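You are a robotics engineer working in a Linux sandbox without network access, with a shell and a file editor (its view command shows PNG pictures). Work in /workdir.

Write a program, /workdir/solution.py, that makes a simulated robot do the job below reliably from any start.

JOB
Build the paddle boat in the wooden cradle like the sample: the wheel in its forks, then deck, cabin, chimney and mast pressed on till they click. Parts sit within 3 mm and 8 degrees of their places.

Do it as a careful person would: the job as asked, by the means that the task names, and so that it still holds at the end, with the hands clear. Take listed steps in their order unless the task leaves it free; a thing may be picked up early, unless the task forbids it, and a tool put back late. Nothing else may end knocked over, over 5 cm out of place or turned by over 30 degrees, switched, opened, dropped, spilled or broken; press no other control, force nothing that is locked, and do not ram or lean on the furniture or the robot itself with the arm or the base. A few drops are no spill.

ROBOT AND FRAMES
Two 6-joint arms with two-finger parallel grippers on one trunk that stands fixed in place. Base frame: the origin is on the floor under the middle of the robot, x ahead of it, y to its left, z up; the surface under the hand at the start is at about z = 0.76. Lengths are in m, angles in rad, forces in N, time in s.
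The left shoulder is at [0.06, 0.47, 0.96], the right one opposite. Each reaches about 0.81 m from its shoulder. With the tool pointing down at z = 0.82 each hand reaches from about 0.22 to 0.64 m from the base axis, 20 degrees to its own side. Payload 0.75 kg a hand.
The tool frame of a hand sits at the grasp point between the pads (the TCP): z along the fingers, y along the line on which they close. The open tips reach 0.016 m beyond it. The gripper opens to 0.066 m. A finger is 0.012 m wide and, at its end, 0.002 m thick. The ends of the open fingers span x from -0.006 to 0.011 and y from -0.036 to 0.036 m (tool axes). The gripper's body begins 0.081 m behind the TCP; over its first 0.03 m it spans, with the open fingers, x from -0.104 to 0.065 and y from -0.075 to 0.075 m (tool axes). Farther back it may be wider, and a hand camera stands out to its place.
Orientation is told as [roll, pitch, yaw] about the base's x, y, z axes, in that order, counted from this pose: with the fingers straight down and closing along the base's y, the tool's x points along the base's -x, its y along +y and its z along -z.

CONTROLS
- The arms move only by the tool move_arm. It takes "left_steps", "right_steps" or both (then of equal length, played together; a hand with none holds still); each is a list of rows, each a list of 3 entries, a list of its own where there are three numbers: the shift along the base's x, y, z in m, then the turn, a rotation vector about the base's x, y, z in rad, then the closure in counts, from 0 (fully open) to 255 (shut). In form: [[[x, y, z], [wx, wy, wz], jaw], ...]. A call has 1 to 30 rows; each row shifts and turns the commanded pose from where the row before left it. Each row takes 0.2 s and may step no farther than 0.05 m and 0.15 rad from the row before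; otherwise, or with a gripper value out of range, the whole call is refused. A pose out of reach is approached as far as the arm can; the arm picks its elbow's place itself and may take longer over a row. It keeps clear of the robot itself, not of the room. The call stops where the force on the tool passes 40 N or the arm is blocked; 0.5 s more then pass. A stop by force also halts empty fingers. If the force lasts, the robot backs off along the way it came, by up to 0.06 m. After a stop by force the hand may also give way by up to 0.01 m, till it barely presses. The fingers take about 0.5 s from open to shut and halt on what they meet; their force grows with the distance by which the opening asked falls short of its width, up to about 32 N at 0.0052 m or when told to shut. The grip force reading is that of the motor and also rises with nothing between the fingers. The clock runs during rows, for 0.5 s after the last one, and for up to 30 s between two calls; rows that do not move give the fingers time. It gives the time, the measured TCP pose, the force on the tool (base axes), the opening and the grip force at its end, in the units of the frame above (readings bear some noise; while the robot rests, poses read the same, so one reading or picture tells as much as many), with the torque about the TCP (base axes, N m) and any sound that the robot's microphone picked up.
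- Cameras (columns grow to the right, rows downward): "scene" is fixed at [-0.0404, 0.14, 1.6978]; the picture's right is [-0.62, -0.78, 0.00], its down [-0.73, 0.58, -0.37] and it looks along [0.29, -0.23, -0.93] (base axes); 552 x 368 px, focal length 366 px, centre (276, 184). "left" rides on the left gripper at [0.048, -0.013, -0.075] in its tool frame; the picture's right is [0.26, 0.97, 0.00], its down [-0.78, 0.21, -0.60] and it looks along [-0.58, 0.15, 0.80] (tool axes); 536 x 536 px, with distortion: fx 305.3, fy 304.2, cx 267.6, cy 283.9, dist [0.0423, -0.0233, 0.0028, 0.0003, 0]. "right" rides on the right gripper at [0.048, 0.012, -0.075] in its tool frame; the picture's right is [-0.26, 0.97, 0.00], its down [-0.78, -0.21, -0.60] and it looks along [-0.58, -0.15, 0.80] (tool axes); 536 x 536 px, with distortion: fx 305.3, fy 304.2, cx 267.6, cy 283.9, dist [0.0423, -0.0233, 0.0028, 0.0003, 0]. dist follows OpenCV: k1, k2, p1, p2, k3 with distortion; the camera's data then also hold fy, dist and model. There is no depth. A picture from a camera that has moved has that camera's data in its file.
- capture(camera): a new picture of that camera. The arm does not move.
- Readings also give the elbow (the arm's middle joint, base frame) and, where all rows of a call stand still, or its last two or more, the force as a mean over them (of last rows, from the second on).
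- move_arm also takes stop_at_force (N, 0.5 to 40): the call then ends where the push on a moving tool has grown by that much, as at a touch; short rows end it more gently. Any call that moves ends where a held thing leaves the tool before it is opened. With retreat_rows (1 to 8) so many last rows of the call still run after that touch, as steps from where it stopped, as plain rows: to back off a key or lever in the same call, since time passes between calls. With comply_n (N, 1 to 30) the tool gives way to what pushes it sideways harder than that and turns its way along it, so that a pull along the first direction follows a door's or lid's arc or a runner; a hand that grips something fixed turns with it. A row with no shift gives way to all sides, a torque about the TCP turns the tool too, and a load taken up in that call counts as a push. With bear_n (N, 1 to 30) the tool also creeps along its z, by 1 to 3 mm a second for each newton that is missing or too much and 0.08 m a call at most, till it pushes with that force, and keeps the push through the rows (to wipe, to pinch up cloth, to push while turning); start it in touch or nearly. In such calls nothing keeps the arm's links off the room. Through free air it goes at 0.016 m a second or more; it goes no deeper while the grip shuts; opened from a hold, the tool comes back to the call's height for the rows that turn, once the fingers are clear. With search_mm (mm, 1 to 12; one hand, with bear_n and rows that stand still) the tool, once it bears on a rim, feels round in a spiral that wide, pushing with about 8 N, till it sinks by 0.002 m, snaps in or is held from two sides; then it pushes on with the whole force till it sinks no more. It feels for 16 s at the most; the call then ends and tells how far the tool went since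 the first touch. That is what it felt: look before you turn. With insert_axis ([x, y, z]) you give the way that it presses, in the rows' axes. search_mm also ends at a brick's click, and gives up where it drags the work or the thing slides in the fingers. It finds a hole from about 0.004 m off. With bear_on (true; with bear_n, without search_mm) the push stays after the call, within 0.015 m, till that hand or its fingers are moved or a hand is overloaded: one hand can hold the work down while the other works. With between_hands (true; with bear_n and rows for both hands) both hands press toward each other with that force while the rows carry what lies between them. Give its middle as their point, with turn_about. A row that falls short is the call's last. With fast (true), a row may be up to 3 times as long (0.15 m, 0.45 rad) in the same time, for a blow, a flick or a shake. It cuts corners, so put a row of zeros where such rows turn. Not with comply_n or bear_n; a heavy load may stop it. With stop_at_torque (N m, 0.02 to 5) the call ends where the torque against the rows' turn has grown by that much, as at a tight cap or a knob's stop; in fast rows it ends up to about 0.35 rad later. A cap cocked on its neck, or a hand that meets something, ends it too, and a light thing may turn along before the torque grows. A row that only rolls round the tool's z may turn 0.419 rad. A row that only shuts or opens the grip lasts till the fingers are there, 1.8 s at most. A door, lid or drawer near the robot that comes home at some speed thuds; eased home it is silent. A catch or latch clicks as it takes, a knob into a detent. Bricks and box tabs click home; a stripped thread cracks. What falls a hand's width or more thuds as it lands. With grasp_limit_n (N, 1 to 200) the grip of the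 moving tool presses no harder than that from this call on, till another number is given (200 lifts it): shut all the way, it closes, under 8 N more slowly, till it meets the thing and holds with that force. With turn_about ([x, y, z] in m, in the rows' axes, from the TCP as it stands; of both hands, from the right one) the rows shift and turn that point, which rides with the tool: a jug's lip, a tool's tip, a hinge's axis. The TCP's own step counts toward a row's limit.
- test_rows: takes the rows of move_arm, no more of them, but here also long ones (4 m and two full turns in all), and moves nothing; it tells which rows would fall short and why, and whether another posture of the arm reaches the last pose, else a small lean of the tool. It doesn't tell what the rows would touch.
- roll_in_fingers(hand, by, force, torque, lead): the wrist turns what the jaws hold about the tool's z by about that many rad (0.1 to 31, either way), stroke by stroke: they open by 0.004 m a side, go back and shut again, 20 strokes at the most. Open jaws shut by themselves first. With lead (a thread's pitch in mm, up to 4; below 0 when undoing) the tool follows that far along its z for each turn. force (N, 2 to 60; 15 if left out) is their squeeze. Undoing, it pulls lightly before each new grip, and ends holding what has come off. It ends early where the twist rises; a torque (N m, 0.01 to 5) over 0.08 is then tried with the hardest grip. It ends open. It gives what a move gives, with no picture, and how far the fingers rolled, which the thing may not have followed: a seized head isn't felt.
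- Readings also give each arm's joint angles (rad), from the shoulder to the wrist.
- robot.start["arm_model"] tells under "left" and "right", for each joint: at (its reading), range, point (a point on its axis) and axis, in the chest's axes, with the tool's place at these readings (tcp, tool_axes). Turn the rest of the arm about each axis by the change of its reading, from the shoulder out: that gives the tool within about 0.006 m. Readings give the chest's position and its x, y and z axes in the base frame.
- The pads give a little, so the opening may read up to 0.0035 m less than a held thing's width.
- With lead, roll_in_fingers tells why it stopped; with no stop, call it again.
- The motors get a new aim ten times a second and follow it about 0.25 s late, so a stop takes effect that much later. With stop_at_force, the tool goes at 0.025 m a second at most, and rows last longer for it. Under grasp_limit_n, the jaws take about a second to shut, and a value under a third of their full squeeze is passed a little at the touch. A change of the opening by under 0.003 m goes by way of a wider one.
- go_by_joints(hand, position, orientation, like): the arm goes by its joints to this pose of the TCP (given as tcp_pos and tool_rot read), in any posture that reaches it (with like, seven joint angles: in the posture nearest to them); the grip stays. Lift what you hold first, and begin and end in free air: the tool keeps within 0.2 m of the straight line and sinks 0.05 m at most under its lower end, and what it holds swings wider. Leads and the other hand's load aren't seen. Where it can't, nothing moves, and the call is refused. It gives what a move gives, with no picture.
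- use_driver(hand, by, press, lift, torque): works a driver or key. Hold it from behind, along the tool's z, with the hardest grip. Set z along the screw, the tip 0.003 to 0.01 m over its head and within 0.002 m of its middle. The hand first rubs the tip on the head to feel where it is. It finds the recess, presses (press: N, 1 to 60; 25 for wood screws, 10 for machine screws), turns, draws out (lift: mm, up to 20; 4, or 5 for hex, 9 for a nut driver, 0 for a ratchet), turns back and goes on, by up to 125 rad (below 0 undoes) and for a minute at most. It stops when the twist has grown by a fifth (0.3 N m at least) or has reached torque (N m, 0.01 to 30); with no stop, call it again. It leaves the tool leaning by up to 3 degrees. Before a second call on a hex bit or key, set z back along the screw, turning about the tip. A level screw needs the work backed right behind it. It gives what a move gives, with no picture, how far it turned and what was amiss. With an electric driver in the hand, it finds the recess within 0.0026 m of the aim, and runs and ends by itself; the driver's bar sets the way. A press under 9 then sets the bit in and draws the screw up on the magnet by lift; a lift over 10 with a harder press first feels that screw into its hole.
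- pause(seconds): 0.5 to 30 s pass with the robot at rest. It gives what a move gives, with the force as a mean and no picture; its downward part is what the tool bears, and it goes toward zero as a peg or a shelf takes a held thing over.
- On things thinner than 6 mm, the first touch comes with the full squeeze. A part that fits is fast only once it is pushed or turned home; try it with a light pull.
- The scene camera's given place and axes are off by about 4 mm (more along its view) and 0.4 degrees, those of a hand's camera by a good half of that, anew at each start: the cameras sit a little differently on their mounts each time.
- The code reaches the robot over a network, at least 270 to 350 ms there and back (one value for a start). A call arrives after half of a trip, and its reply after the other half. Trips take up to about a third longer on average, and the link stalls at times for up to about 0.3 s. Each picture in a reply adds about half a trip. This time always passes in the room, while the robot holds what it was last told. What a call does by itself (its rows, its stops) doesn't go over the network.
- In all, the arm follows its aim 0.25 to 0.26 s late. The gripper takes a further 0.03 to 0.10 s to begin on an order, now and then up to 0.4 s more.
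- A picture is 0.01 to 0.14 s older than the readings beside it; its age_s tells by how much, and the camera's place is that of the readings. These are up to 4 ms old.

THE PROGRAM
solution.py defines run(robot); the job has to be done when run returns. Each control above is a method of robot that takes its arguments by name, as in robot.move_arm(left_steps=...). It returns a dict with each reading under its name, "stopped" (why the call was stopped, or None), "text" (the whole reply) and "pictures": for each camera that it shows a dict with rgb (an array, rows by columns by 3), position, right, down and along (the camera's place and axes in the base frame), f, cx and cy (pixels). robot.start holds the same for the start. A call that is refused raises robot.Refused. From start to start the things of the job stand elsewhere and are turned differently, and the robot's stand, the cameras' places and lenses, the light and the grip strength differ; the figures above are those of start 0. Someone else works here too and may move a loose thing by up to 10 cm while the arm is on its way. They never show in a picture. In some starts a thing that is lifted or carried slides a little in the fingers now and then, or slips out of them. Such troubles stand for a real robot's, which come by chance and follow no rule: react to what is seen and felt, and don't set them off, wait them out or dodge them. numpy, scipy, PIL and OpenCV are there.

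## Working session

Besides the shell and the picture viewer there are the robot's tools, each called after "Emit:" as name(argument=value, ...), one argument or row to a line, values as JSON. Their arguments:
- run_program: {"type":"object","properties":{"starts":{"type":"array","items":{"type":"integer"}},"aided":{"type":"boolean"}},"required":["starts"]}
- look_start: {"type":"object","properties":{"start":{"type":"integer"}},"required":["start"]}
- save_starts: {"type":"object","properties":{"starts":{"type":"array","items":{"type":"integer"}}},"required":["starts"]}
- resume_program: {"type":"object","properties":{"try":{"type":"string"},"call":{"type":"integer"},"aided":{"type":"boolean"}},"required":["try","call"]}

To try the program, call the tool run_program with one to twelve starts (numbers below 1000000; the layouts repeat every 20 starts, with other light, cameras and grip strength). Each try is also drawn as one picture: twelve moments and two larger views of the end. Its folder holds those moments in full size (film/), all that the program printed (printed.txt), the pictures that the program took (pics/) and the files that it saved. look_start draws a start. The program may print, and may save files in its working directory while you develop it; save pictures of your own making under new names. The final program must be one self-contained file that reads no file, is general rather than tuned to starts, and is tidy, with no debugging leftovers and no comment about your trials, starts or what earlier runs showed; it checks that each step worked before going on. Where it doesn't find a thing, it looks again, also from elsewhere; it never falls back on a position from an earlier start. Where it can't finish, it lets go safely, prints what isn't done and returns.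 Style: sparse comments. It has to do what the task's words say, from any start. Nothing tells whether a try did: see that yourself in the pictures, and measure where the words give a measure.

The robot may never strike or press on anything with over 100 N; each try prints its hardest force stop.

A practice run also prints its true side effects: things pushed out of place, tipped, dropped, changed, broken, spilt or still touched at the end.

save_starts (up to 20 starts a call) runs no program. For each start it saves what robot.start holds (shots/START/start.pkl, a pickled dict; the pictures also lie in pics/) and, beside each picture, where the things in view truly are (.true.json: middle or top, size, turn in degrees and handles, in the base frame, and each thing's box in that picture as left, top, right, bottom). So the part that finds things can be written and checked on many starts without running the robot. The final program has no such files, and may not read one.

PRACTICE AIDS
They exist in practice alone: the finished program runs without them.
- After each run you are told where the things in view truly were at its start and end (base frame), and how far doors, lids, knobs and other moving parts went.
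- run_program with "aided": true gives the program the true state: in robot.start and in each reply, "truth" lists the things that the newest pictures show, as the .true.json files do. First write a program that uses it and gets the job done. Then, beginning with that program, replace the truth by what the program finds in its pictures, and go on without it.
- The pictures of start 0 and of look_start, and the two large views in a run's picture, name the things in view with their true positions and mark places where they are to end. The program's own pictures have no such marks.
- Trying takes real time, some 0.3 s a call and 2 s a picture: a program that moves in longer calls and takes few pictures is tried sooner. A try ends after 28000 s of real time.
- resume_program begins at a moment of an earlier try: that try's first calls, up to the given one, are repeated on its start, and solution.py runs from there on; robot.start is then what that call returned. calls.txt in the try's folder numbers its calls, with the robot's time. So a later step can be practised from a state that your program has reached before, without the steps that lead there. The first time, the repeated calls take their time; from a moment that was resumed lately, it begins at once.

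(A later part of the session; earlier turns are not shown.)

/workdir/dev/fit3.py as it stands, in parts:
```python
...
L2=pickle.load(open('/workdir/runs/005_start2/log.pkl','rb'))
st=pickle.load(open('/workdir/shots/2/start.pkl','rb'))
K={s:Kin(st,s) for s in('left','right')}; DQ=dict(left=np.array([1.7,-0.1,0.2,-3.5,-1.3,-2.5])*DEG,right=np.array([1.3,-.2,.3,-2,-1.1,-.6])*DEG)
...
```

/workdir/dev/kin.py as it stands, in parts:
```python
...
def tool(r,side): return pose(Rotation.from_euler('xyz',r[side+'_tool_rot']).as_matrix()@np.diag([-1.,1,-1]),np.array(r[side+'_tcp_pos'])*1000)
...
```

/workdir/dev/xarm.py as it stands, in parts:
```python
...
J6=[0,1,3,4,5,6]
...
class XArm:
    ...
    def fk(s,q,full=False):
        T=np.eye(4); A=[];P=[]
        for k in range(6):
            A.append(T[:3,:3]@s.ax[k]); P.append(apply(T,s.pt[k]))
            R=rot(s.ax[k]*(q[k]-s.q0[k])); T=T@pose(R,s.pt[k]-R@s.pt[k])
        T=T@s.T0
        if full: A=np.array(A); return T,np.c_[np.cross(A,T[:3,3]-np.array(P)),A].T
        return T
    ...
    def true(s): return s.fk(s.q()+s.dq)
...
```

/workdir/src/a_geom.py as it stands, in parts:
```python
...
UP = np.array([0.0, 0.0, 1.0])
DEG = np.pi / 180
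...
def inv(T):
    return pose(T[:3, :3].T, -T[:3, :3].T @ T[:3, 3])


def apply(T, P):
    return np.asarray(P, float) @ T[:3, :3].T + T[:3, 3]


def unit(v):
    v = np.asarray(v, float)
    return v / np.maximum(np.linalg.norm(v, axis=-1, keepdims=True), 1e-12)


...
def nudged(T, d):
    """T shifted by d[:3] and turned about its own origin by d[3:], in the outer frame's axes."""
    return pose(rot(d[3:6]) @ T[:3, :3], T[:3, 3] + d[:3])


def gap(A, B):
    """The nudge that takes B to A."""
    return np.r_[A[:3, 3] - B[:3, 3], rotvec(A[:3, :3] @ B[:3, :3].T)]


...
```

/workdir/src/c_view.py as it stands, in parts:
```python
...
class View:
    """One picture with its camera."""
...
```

Emit:
run_program(
  starts=[2],
  aided=true,
)

```text
start 2: the program ran to its end; ended at 261 s after 111 calls; force stops 2, the hardest at 57 N; side effects: none; picture: runs/006_start2/film.png
truly, at the start (base frame, m): red hull middle [0.36, 0.297, 0.774], turned -84.0 degrees; green paddle wheel middle [0.457, 0.207, 0.779], turned -70.0 degrees; yellow deck middle [0.34, -0.164, 0.766], turned -93.0 degrees; blue cabin middle [0.435, -0.24, 0.778], turned 68.0 degrees; orange chimney middle [0.424, -0.074, 0.782], turned -146.0 degrees; purple mast middle [0.436, -0.153, 0.764], turned -70.0 degrees; kitchen scale tare button middle [0.569, -0.205, 0.779], slid to -0.0 (shut 0.0, open 0.002); kitchen scale middle [0.655, -0.15, 0.769], turned -90.0 degrees; glued sample boat middle [0.552, 0.126, 0.817], turned -90.0 degrees; marker pen middle [0.605, 0.15, 0.769], turned -78.0 degrees; sealer timer middle [0.777, -0.067, 0.79], turned to -51.4 degrees (shut -120.0, open 120.0)
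truly, at the end (base frame, m): red hull middle [0.36, 0.297, 0.774], turned -84.0 degrees; green paddle wheel middle [0.457, 0.207, 0.779], turned -70.0 degrees; yellow deck middle [0.34, -0.164, 0.766], turned -93.0 degrees; blue cabin middle [0.435, -0.24, 0.778], turned 68.0 degrees; orange chimney middle [0.424, -0.074, 0.782], turned -146.0 degrees; purple mast middle [0.436, -0.153, 0.764], turned -70.0 degrees; glued sample boat middle [0.552, 0.126, 0.817], turned -90.0 degrees; marker pen middle [0.605, 0.15, 0.769], turned -78.0 degrees; kitchen scale tare button middle [0.569, -0.205, 0.779], slid to -0.0 (shut 0.0, open 0.002); kitchen scale middle [0.655, -0.15, 0.769], turned -90.0 degrees; olive towel middle [0.745, 0.249, 0.781]
truly, parts that move: kitchen scale tare button slides from 0 (shut) to 2 (open) mm: -0 at the start, -0 to -0 on the way, -0 at the end; sealer timer turns from -120 (shut) to 120 (open) degrees: -51.4 at the start, -51.4 to -51.4 on the way, -51.4 at the end; tool cupboard door turns from 0 (shut) to 108 (open) degrees: 0 at the start, 0 to 0 on the way, 0 at the end
ead [ -4.5 119.2 -10.8  -5.9 -84.4  -6.6] F [-3.2, 7.2, 18.6] [-4.71, 7.5, 19.42] [0.37, 0.16, -0.01] None
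   note {'stops so far': '2, the hardest at 57 N'}
up [420.9  60.1 850.8] lead [-10.3  16.   41.2  -5.  -83.7 -11.3] F [-3.3, 2.5, -5.8] None [-0.12, -0.28, -0.07] None
   note {'stops so far': '2, the hardest at 57 N'}
   note {'stops so far': '2, the hardest at 57 N'}
hover [425.6  64.7 799.1] lead [ -8.5  91.2  -3.8 -10.9 -66.4  -1.6] F [1.8, -2.1, 3.5] None [0.05, 0.19, 0.03] None
   note {'stopped': "stopped in row 3 (left hand): the force on the tool changed by as much as was asked; the commanded pose now lies on the row's line, as far along as the tool got", 'stops so far': '2, the hardest at 57 N', 'stopped in row 3 (left hand)': "the force on the tool changed by as much as was asked; the commanded pose now lies on the row's line, as far along as the tool got"}
touch [425.4  64.9 792.1] lead [  1.7 108.4 -26.8  -5.  -81.    4.8] F [6.1, -5.0, -1.6] None [-0.2, -0.16, 0.05] stopped in row 3 (left hand): the force on the tool changed by as much as was asked; the commanded pose now lies on the row's line, as far along as the tool got
t: 257.9
left_tcp_pos: [0.4244, 0.0695, 0.7937]
left_tool_rot: [-0.056, -0.026, -1.477]
left_force: [6.1, -5.0, -1.6]
left_ft_torque: [-0.2, -0.16, 0.05]
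left_gripper_width: 0.0003
left_gripper_force: 0.0
left_joint angles: [0.81, 0.867, 0.0, 1.098, 0.065, 1.192, -0.693]
left_elbow: [0.2426, 0.276, 1.1089]
right_tcp_pos: [0.298, -0.3294, 1.0341]
right_tool_rot: [0.016, 0.035, -0.039]
right_force: [0.3, -0.2, 0.9]
right_ft_torque: [0.0, 0.02, 0.02]
right_gripper_width: 0.0661
right_gripper_force: 0.2
right_joint angles: [0.511, -0.253, 0.0, 1.929, 0.031, 1.489, 0.545]
right_elbow: [0.0438, -0.48, 1.263]
left joints allow a turn about the tool's z of: [2.269, -3.665]
chest position: [0.0, -0.0004, 0.9599]
chest axes: [[1.0, 0.0, 0.0], [0.0, 1.0, 0.0], [0.0, 0.0, 1.0]]
stops so far: 2, the hardest at 57 N
stopped in row 3 (left hand): the force on the tool changed by as much as was asked; the commanded pose now lies on the row's line, as far along as the tool got
   note {'stops so far': '2, the hardest at 57 N'}
after [425.4  64.9 792.1] lead [  1.7 108.4 -26.8  -5.  -81.    4.8] F [4.8, -5.8, -1.9] [4.92, -5.46, -2.05] [-0.21, -0.14, 0.09] None
   note {'stops so far': '2, the hardest at 57 N'}
up 80 [424.7  66.3 859.6] lead [   1.7  179.4   73.2   -3.  -282.    -4.2] F [-2.7, 2.6, -6.3] None [-0.26, -0.12, 0.0] None
```

```bash
cd /workdir; grep -v "^left_\|^right_\|^chest\|note {'stops so" runs/006_start2/printed.txt | cut -c1-420 | head -45
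```

```text
[428, 62, 850] back mean [  4.8   7.7 -15.3  -3.3  -5.3   7.7] sd [2.6 5.4 9.3 1.9 3.8 2.4]
   same target [1.3 4.6 7.4 1.3 4.4 1.5]
[428, 62, 850] slowback mean [  5.    0.7  -2.7  -2.4 -14.2   7.7] sd [1.4 4.7 8.5 1.4 4.6 3.4]
   same target [1.  5.7 8.8 0.  5.  1.4]
[428, 62, 850] dither mean [  1.9 -22.3   1.2  -4.7 -12.7   3.1] sd [1.7 3.8 6.2 1.7 3.7 1.9]
   same target [1.5 3.4 4.3 1.2 4.4 2.6]
[340, 150, 850] back mean [  3.7  12.9 -12.4  -5.1 -10.1   8.2] sd [1.6 1.8 1.9 2.4 2.8 2.4]
   same target [1.5 2.5 2.6 1.  1.8 2.8]
[340, 150, 850] slowback mean [  3.8  10.3  -9.8  -5.  -10.6   6.5] sd [2.1 1.8 3.  2.2 2.9 3.1]
   same target [0.9 0.4 1.7 0.5 2.  2. ]
[340, 150, 850] dither mean [ -1.1  -9.4   1.   -6.7 -16.1   2.1] sd [1.2 3.6 2.7 1.  1.8 1.4]
   same target [1.7 3.1 1.2 0.4 3.4 2.5]
hover [423.9  64.2 790. ] lead [ -2.5   5.2  -8.8 -12.9 -20.4   5.4] F [-12.6, 13.0, 1.7] None [0.13, 0.18, -0.01] None
10 [425.1  62.8 786.7] lead [ -2.5  14.5  -3.1 -12.5 -28.4   6.3] F [-9.3, 9.1, 9.0] None [0.16, 0.17, 0.0] None
20 [425.1  62.8 786.7] lead [ -2.5  31.6  -0.8 -12.1 -47.7   7.2] F [-15.2, 15.7, 23.4] None [0.32, 0.24, -0.04] None
   note {'stopped': 'stopped in row 3 (left hand): the force on the tool passed its limit at 48 N (the readings are from after the stop); the commanded pose is now the measured one', 'stops so far': '1, the hardest at 48 N', 'stopped in row 3 (left hand)': 'the force on the tool passed its limit at 48 N (the readings are from after the stop); the commanded pose is now the measured one'}
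30 [425.4  62.5 786.4] lead [ -2.5  51.4  -4.9 -11.7 -58.3   6.1] F [4.4, -4.7, -0.2] None [0.13, 0.18, 0.03] stopped in row 3 (left hand): the force on the tool passed its limit at 48 N (the readings are from after the stop); the commanded pose is now the measured one
45 [426.3  61.5 786.4] lead [ -2.5  79.4  -6.3 -11.  -77.9   4.5] F [-0.8, 0.6, 16.9] None [0.44, 0.37, -0.03] None
60 [426.2  61.6 785.8] lead [ -2.5 110.9 -16.9 -10.3 -95.8   3. ] F [-9.3, 10.4, 34.3] None [0.97, 0.59, 0.06] None
   note {'stopped': 'stopped in row 3 (left hand): the force on the tool passed its limit at 57 N (the readings are from after the stop); the commanded pose is now the measured one', 'stops so far': '2, the hardest at 57 N', 'stopped in row 3 (left hand)': 'the force on the tool passed its limit at 57 N (the readings are from after the stop); the commanded pose is now the measured one'}
80 [427.4  61.6 786.7] lead [  -1.5  155.7  -31.    -7.4 -120.4    1.1] F [6.1, -7.9, 2.0] None [0.25, 0.18, -0.04] stopped in row 3 (left hand): the force on the tool passed its limit at 57 N (the readings are from after the stop); the commanded pose is now the measured one
100 [427.5  61.5 786.4] lead [  -1.5  205.1  -59.2   -6.5 -133.7   -0.7] F [-1.6, 4.0, 23.3] None [0.75, 0.46, 0.02] None
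0 [425.1  64.7 848.2] lead [  -1.5   77.2   56.2   -8.9 -164.4    0.4] F [-2.6, 2.7, -6.2] None [-0.24, -0.13, -0.01] None
hover [423.1  65.  809.5] lead [  -2.5  155.2    1.2   -7.9 -138.4   -7.6] F [2.7, -3.0, 3.8] None [0.21, 0.15, 0.02] None
bear [423.4  63.7 786.8] lead [ -4.5 119.2 -10.8  -5.9 -84.4  -6.6] F [-5.2, 8.8, 19.4] [0.21, 1.64, 13.14] [0.3, 0.03, 0.04] None
t: 250.7
left joints allow a turn about the tool's z of: [2.269, -3.665]
stops so far: 2, the hardest at 57 N
after [423.4  63.7 786.8] lead [ -4.5 119.2 -10.8  -5.9 -84.4  -6.6] F [-3.2, 7.2, 18.6] [-4.71, 7.5, 19.42] [0.37, 0.16, -0.01] None
up [420.9  60.1 850.8] lead [-10.3  16.   41.2  -5.  -83.7 -11.3] F [-3.3, 2.5, -5.8] None [-0.12, -0.28, -0.07] None
hover [425.6  64.7 799.1] lead [ -8.5  91.2  -3.8 -10.9 -66.4  -1.6] F [1.8, -2.1, 3.5] None [0.05, 0.19, 0.03] None
   note {'stopped': "stopped in row 3 (left hand): the force on the tool changed by as much as was asked; the commanded pose now lies on the row's line, as far along as the tool got", 'stops so far': '2, the hardest at 57 N', 'stopped in row 3 (left hand)': "the force on the tool changed by as much as was asked; the commanded pose now lies on the row's line, as far along as the tool got"}
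touch [425.4  64.9 792.1] lead [  1.7 108.4 -26.8  -5.  -81.    4.8] F [6.1, -5.0, -1.6] None [-0.2, -0.16, 0.05] stopped in row 3 (left hand): the force on the tool changed by as much as was asked; the commanded pose now lies on the row's line, as far along as the tool got
t: 257.9
left joints allow a turn about the tool's z of: [2.269, -3.665]
stops so far: 2, the hardest at 57 N
stopped in row 3 (left hand): the force on the tool changed by as much as was asked; the commanded pose now lies on the row's line, as far along as the tool got
after [425.4  64.9 792.1] lead [  1.7 108.4 -26.8  -5.  -81.    4.8] F [4.8, -5.8, -1.9] [4.92, -5.46, -2.05] [-0.21, -0.14, 0.09] None
up 80 [424.7  66.3 859.6] lead [   1.7  179.4   73.2   -3.  -282.    -4.2] F [-2.7, 2.6, -6.3] None [-0.26, -0.12, 0.0] None
```

```bash
cd /workdir/dev; cat > fr3.py <<'E'
from fit3 import *
M=pickle.load(open('/workdir/runs/006_start2/moves.pkl','rb'))
np.set_printoptions(precision=1,suppress=True,linewidth=200)
k=K['left']; m=[x for x in M if x.get('tag') in('back','slowback','dither')]
for b in range(6):
    E=[]
    for x in m[14*b:14*b+14]:
        T=k.fk(x['q']); u=unit(np.r_[T[:2,3]-[60,470],0]); B=np.array([u,np.cross(UP,u),UP]); g=gap(T,k.fk(x['qa'])); E.append(np.r_[B@g[:3],B@g[3:]/DEG])
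    E=np.array(E); print(m[14*b]['tag'],E.mean(0),E.std(0)); print(E[:,0],'\n',E[:,1])
E
python fr3.py
```

```text
back [-4.4  1.8 -0.4 -0.2  0.7 -0.1] [1.2 1.1 1.1 0.1 0.1 0.1]
[-3.9 -5.3 -2.  -3.4 -4.3 -3.9 -4.9 -5.2 -3.7 -7.4 -5.9 -4.3 -4.1 -3.8] 
 [-0.4  1.9  0.6  1.4  2.2  0.9  2.8  4.   3.7  1.3  1.3  2.6  1.3  1.9]
slowback [-3.5  2.1 -0.1 -0.2  0.8 -0.2] [0.9 0.6 0.9 0.1 0.1 0.1]
[-3.2 -2.5 -4.4 -3.7 -1.8 -3.8 -2.2 -3.9 -4.3 -4.9 -3.9 -4.3 -4.5 -2.2] 
 [1.7 0.8 2.7 1.7 2.  1.7 2.5 2.7 2.3 3.3 2.5 1.3 2.4 1.4]
dither [ -4.7  -0.3 -11.4  -0.3   1.9  -0. ] [1.1 1.  2.4 0.1 0.2 0.1]
[-6.9 -5.4 -4.7 -4.2 -3.9 -4.1 -5.5 -5.  -2.7 -4.6 -5.9 -4.7 -3.1 -4.5] 
 [ 0.3 -0.4  2.3 -0.2 -0.5 -1.   0.1 -1.3 -0.1  0.3  0.2 -1.8 -0.3 -2. ]
back [-5.2  0.9  2.1 -0.3  0.5 -0.1] [0.5 0.9 1.2 0.1 0.1 0.1]
[-4.9 -4.9 -5.2 -4.7 -4.7 -4.5 -4.7 -5.7 -5.7 -5.7 -5.2 -5.7 -6.  -4.7] 
 [ 0.8  0.3  0.5  2.3  0.6  0.4 -0.2  0.8 -0.5  0.   1.   2.6  2.3  1.4]
slowback [-4.4  0.4  2.3 -0.3  0.5 -0.1] [0.5 0.7 0.7 0.1 0.1 0.1]
[-4.5 -4.6 -5.1 -3.9 -4.2 -5.  -5.  -3.8 -4.6 -4.2 -3.6 -4.6 -4.2 -3.8] 
 [ 1.2  0.4  1.   1.8  0.7  1.   0.1 -1.2  0.3  0.4  0.  -0.   0.2 -0.7]
dither [-3.9 -1.8 -3.5 -0.4  1.4 -0. ] [0.7 0.6 1.3 0.  0.2 0.1]
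[-3.6 -3.7 -1.8 -4.5 -4.3 -4.6 -3.2 -4.5 -4.2 -4.1 -3.8 -3.9 -4.4 -4.5] 
 [-1.5 -1.1 -1.8 -2.8 -2.  -1.5 -2.5 -2.3 -1.7 -1.  -1.3 -1.3 -1.1 -3. ]
```

```bash
cd /workdir/dev; cat > fr4.py <<'E'
from fit3 import *
np.set_printoptions(precision=1,suppress=True,linewidth=200)
M=pickle.load(open('/workdir/runs/005_start2/moves.pkl','rb'))
for side in('left','right'):
    m=[x for x in M if x['side']==side]; k=K[side]
    for j in range(6):
        X=[];Y=[]
        for a,b in zip(m[:-1],m[1:]):
            d=b['q'][j]-a['q'][j]
            if abs(d)<0.03: continue
            T,A,P=k.fk(b['q'],True)
            pts=[P[2],P[4],apply(T,[0,0,-110])]; ms=[0.9,0.9,1.0]
            g=sum(w*np.cross(p-P[j],UP)@A[j] for p,w,first in zip(pts,ms,(2,4,6)) if j<first)/1000
            s=np.sign(d); X.append([1,g,s,s*abs(g)]); Y.append((b['qa'][j]-b['q'][j])*1000)
        X=np.array(X);Y=np.array(Y); r=least_squares(lambda c:np.r_[X@c-Y,c[[1,3]]*.03],np.zeros(4),loss='soft_l1',f_scale=2); 
        print(side,j,len(Y),r.x,'sd',np.std(X@r.x-Y).round(1),'g',np.percentile(X[:,1],[5,50,95]).round(2).tolist())
import json
for n in range(20):
    T={}
    for c in('scene','left','right'):
        for t in json.load(open(f'/workdir/shots/{n}/pics/000_{c}.true.json'))['things']: T[t['name'].split()[-1]]=t
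    f=lambda k:'%s(%d,%d,%d,%d,t%d)'%(k[:2],*(np.array(T[k]['centre'])*1000).round(),T[k]['yaw'],T[k]['tilt']) if k in T else k[:2]+'?'
    print(n,*[f(k) for k in('boat','hull','wheel','deck','cabin','chimney','mast')],set(tuple(T[k]['size']) for k in('hull',) if k in T))
E
python fr4.py
```

```text
left 0 31 [-1.7 -0.   3.3  0. ] sd 4.3 g [0.0, 0.0, 0.0]
left 1 43 [19.  27.4 19.2  1.2] sd 4.1 g [-1.26, -1.08, -0.56]
left 2 43 [-11.9 -19.4   6.5   4.2] sd 8.2 g [-0.58, -0.53, -0.47]
left 3 25 [ -0.9 182.6   3.4  42. ] sd 9.6 g [-0.01, 0.02, 0.05]
left 4 44 [-13.  329.6   2.8  37.2] sd 7.1 g [-0.03, 0.0, 0.03]
left 5 47 [-0.2  0.1  3.9  0.6] sd 9.1 g [-0.0, 0.0, 0.0]
right 0 26 [1.3 0.  3.8 0. ] sd 3.6 g [0.0, 0.0, 0.0]
right 1 40 [15.5 26.5 22.6 -1.3] sd 6.7 g [-1.27, -1.02, -0.56]
right 2 39 [-18.5 -59.  -13.5  35.7] sd 9.8 g [-0.58, -0.54, -0.47]
right 3 19 [  18.6  -24.6   26.1 -369.7] sd 21.1 g [0.0, 0.02, 0.06]
right 4 43 [-25.4 267.6  -0.9  45.5] sd 7.3 g [-0.03, 0.0, 0.01]
right 5 36 [-5.5  0.   9.4  0.1] sd 21.0 g [-0.0, -0.0, 0.0]
0 bo(452,26,817,-90,t0) hu(299,206,774,160,t0) wh(333,110,779,-103,t90) de(279,-256,766,-104,t0) ca(375,-176,778,-107,t0) ch(363,-305,782,139,t0) ma(349,-118,774,103,t93) {(0.159, 0.054, 0.028)}
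1 bo(552,126,817,-90,t0) hu(393,327,774,-9,t0) wh(471,204,779,-105,t90) de(415,-221,766,169,t0) ca(471,-88,778,-14,t0) ch(582,-24,782,-106,t0) ma(438,9,774,-126,t92) {(0.159, 0.054, 0.028)}
2 bo(552,126,817,-90,t0) hu(360,297,774,-84,t0) wh(457,207,779,-70,t90) de(340,-164,766,-93,t0) ca(435,-240,778,68,t0) ch(424,-74,782,-146,t0) ma(436,-153,764,-70,t92) {(0.159, 0.054, 0.028)}
3 bo(502,76,817,-90,t0) hu(369,310,774,168,t0) wh(320,146,779,-71,t90) de(285,-199,766,-90,t0) ca(399,-274,778,35,t0) ch(369,55,792,-83,t0) ma(428,-16,770,0,t92) {(0.159, 0.054, 0.028)}
4 bo(502,176,817,-90,t0) hu(337,387,774,-60,t0) wh(423,248,779,-90,t90) de(372,-47,766,23,t0) ca(478,54,778,74,t0) ch(309,-148,782,-84,t0) ma(376,74,774,-41,t92) {(0.159, 0.054, 0.028)}
5 bo(452,26,817,-90,t0) hu(430,239,774,-51,t0) wh(380,110,779,-90,t90) de(252,-272,766,-95,t0) ca(377,-337,778,45,t0) ch(254,33,782,158,t0) ma(359,-100,772,36,t93) {(0.159, 0.054, 0.028)}
6 bo(502,26,817,-90,t0) hu(355,258,774,20,t0) wh(409,104,779,-128,t90) de(307,-251,766,-101,t0) ca(526,-115,778,-55,t0) ch(462,-193,782,91,t0) ma(405,-159,768,-19,t103) {(0.159, 0.054, 0.028)}
7 bo(502,176,817,-90,t0) hu(475,382,774,8,t0) wh(342,257,779,-90,t90) de(327,-102,766,-95,t0) ca(441,58,778,80,t0) ch(430,-8,782,-51,t0) ma(432,-181,764,-58,t92) {(0.159, 0.054, 0.028)}
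8 bo(452,76,817,-90,t0) hu(462,225,774,-179,t0) wh(377,148,779,-85,t90) de(259,-205,766,-93,t0) ca(403,-74,778,151,t0) ch(460,-62,782,66,t0) ma(360,-127,764,119,t92) {(0.159, 0.054, 0.028)}
9 bo(452,26,817,-90,t0) hu(374,258,774,154,t0) wh(353,109,779,-86,t90) de(265,-251,766,-90,t0) ca(391,-205,778,46,t0) ch(342,-154,769,-140,t89) ma(322,-81,774,162,t92) {(0.159, 0.054, 0.028)}
10 bo(502,126,817,-90,t0) hu(347,352,774,-133,t0) wh(375,205,779,-100,t90) de(355,-89,766,0,t0) ca(277,-23,778,84,t0) ch(312,53,782,77,t0) ma(440,128,765,-45,t81) {(0.159, 0.054, 0.028)}
11 bo(502,176,817,-90,t0) hu(497,341,774,-173,t0) wh(407,257,779,-95,t90) de(302,-108,766,-92,t0) ca(535,38,778,-61,t0) ch(306,57,782,-28,t0) ma(316,142,768,-69,t103) {(0.159, 0.054, 0.028)}
12 bo(502,76,817,-90,t0) hu(366,369,774,59,t0) wh(418,155,779,-100,t90) de(323,-216,766,-95,t0) ca(419,-281,778,-9,t0) ch(401,-119,782,38,t0) ma(283,-44,764,-166,t92) {(0.159, 0.054, 0.028)}
13 bo(502,76,817,-90,t0) hu(338,244,774,-85,t0) wh(430,160,779,-90,t90) de(305,-195,766,-83,t0) ca(475,-62,778,124,t0) ch(287,-22,782,-126,t0) ma(413,-182,764,-33,t92) {(0.159, 0.054, 0.028)}
14 bo(552,226,817,-90,t0) hu(401,403,774,-90,t0) wh(480,310,779,-90,t90) de(360,-44,766,-101,t0) ca(356,154,778,154,t0) ch(505,99,782,58,t0) ma(373,59,772,99,t92) {(0.159, 0.054, 0.028)}
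15 bo(452,76,817,-90,t0) hu(296,309,774,-42,t0) wh(361,159,779,-89,t90) de(265,-215,766,-84,t0) ca(346,-129,778,84,t0) ch(390,45,782,16,t0) ma(275,-31,768,-27,t102) {(0.159, 0.054, 0.028)}
16 bo(502,176,817,-90,t0) hu(387,371,774,32,t0) wh(418,249,779,-86,t90) de(302,-86,766,-95,t0) ca(425,-43,778,-145,t0) ch(447,139,782,-109,t0) ma(442,-186,764,174,t92) {(0.159, 0.054, 0.028)}
17 bo(552,126,817,-90,t0) hu(445,337,774,-69,t0) wh(454,194,779,-92,t90) de(375,-151,766,97,t0) ca(498,-127,778,-54,t0) ch(431,107,792,50,t0) ma(381,-33,772,80,t92) {(0.159, 0.054, 0.028)}
18 bo(452,126,817,-90,t0) hu(383,373,774,148,t0) wh(339,203,779,-97,t90) de(274,-166,766,-109,t0) ca(395,-108,778,-170,t0) ch(447,-24,782,-105,t0) ma(337,16,774,68,t92) {(0.159, 0.054, 0.028)}
19 bo(552,176,817,-90,t0) hu(358,337,774,94,t0) wh(443,250,779,-88,t90) de(354,-98,766,-101,t0) ca(501,-29,778,60,t0) ch(428,-69,782,-148,t0) ma(433,97,774,-67,t92) {(0.159, 0.054, 0.028)}
```

```bash
cd /workdir/dev; cat > fr5.py <<'E'
from fit3 import *
np.set_printoptions(precision=2,suppress=True,linewidth=200)
print({k:v for k,v in L2[0]['pic'].items() if k!='rgb'})
for side in('left','right'):
    k=K[side]; ls=[l for l in L2 if l['cam']==side]
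    F=[k.fk(np.array(l['r'][side+'_joint angles'])[J6]) for l in ls]; C=[View(l['pic']).given for l in ls]; T=[tool(l['r'],side) for l in ls]
    X0=inv(F[0])@C[0]
    def res(x): return np.concatenate([(gap(c,f@nudged(X0,x[:6]))-np.r_[x[6:9],0,0,0])*[1,1,1,500,500,500] for f,c in zip(F,C)])
    s=least_squares(res,np.zeros(9)); print(side,'bias',s.x[6:],'X',nudged(X0,s.x[:6])[:3,3],'res sd',s.fun.reshape(-1,6).std(0),'max',np.abs(s.fun.reshape(-1,6)).max(0))
    G=np.array([gap(t,f) for t,f in zip(T,F)]); print(' tcp-fk',G.mean(0)*[1,1,1,1e3,1e3,1e3],G.std(0)*[1,1,1,1e3,1e3,1e3])
    G=np.array([(inv(t)@c)[:3,3] for t,c in zip(T,C)]); print(' cam in tcp',G.mean(0),G.std(0))
    print(' start',gap(tool(st,side),k.T0)*[1,1,1,1e3,1e3,1e3],(inv(k.T0)@View(st['pictures'][side]).given)[:3,3])
E
python fr5.py
```

```text
{'position': array([0.35, 0.11, 0.94]), 'right': array([-0.34,  0.94,  0.01]), 'down': array([0.79, 0.28, 0.54]), 'along': array([ 0.51,  0.19, -0.84]), 'f': 305.3, 'cx': 267.6, 'cy': 283.9, 'fy': 304.2, 'dist': array([ 0.04, -0.02,  0.  ,  0.  ,  0.  ]), 'model': 'radial', 'age_s': 0.017}
left bias [-0.43  0.94 -0.3 ] X [ 47.69 -12.63 -74.98] res sd [0.28 0.28 0.36 0.53 0.36 0.4 ] max [0.84 0.7  0.83 2.1  0.89 0.85]
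 tcp-fk [-0.05  0.18 -0.3   0.32  0.13 -0.09] [0.26 0.28 0.34 0.97 0.89 1.29]
 cam in tcp [ 48.15 -12.41 -75.26] [0.37 0.47 0.41]
 start [ 0.05  0.17 -0.2   0.21  0.04 -0.24] [ 48.09 -11.96 -74.58]
right bias [ 0.81  0.57 -0.57] X [ 47.74  12.45 -75.29] res sd [0.23 0.18 0.37 0.36 0.49 0.49] max [0.7  0.45 0.79 0.8  1.14 1.04]
 tcp-fk [-0.02  0.13 -0.28 -0.03  0.2   0.36] [0.25 0.23 0.37 0.95 0.9  1.31]
 cam in tcp [ 47.26  12.12 -74.74] [0.32 0.42 0.33]
 start [ 0.03 -0.12 -0.2   0.59  0.29  1.1 ] [ 46.78  13.03 -74.59]
```

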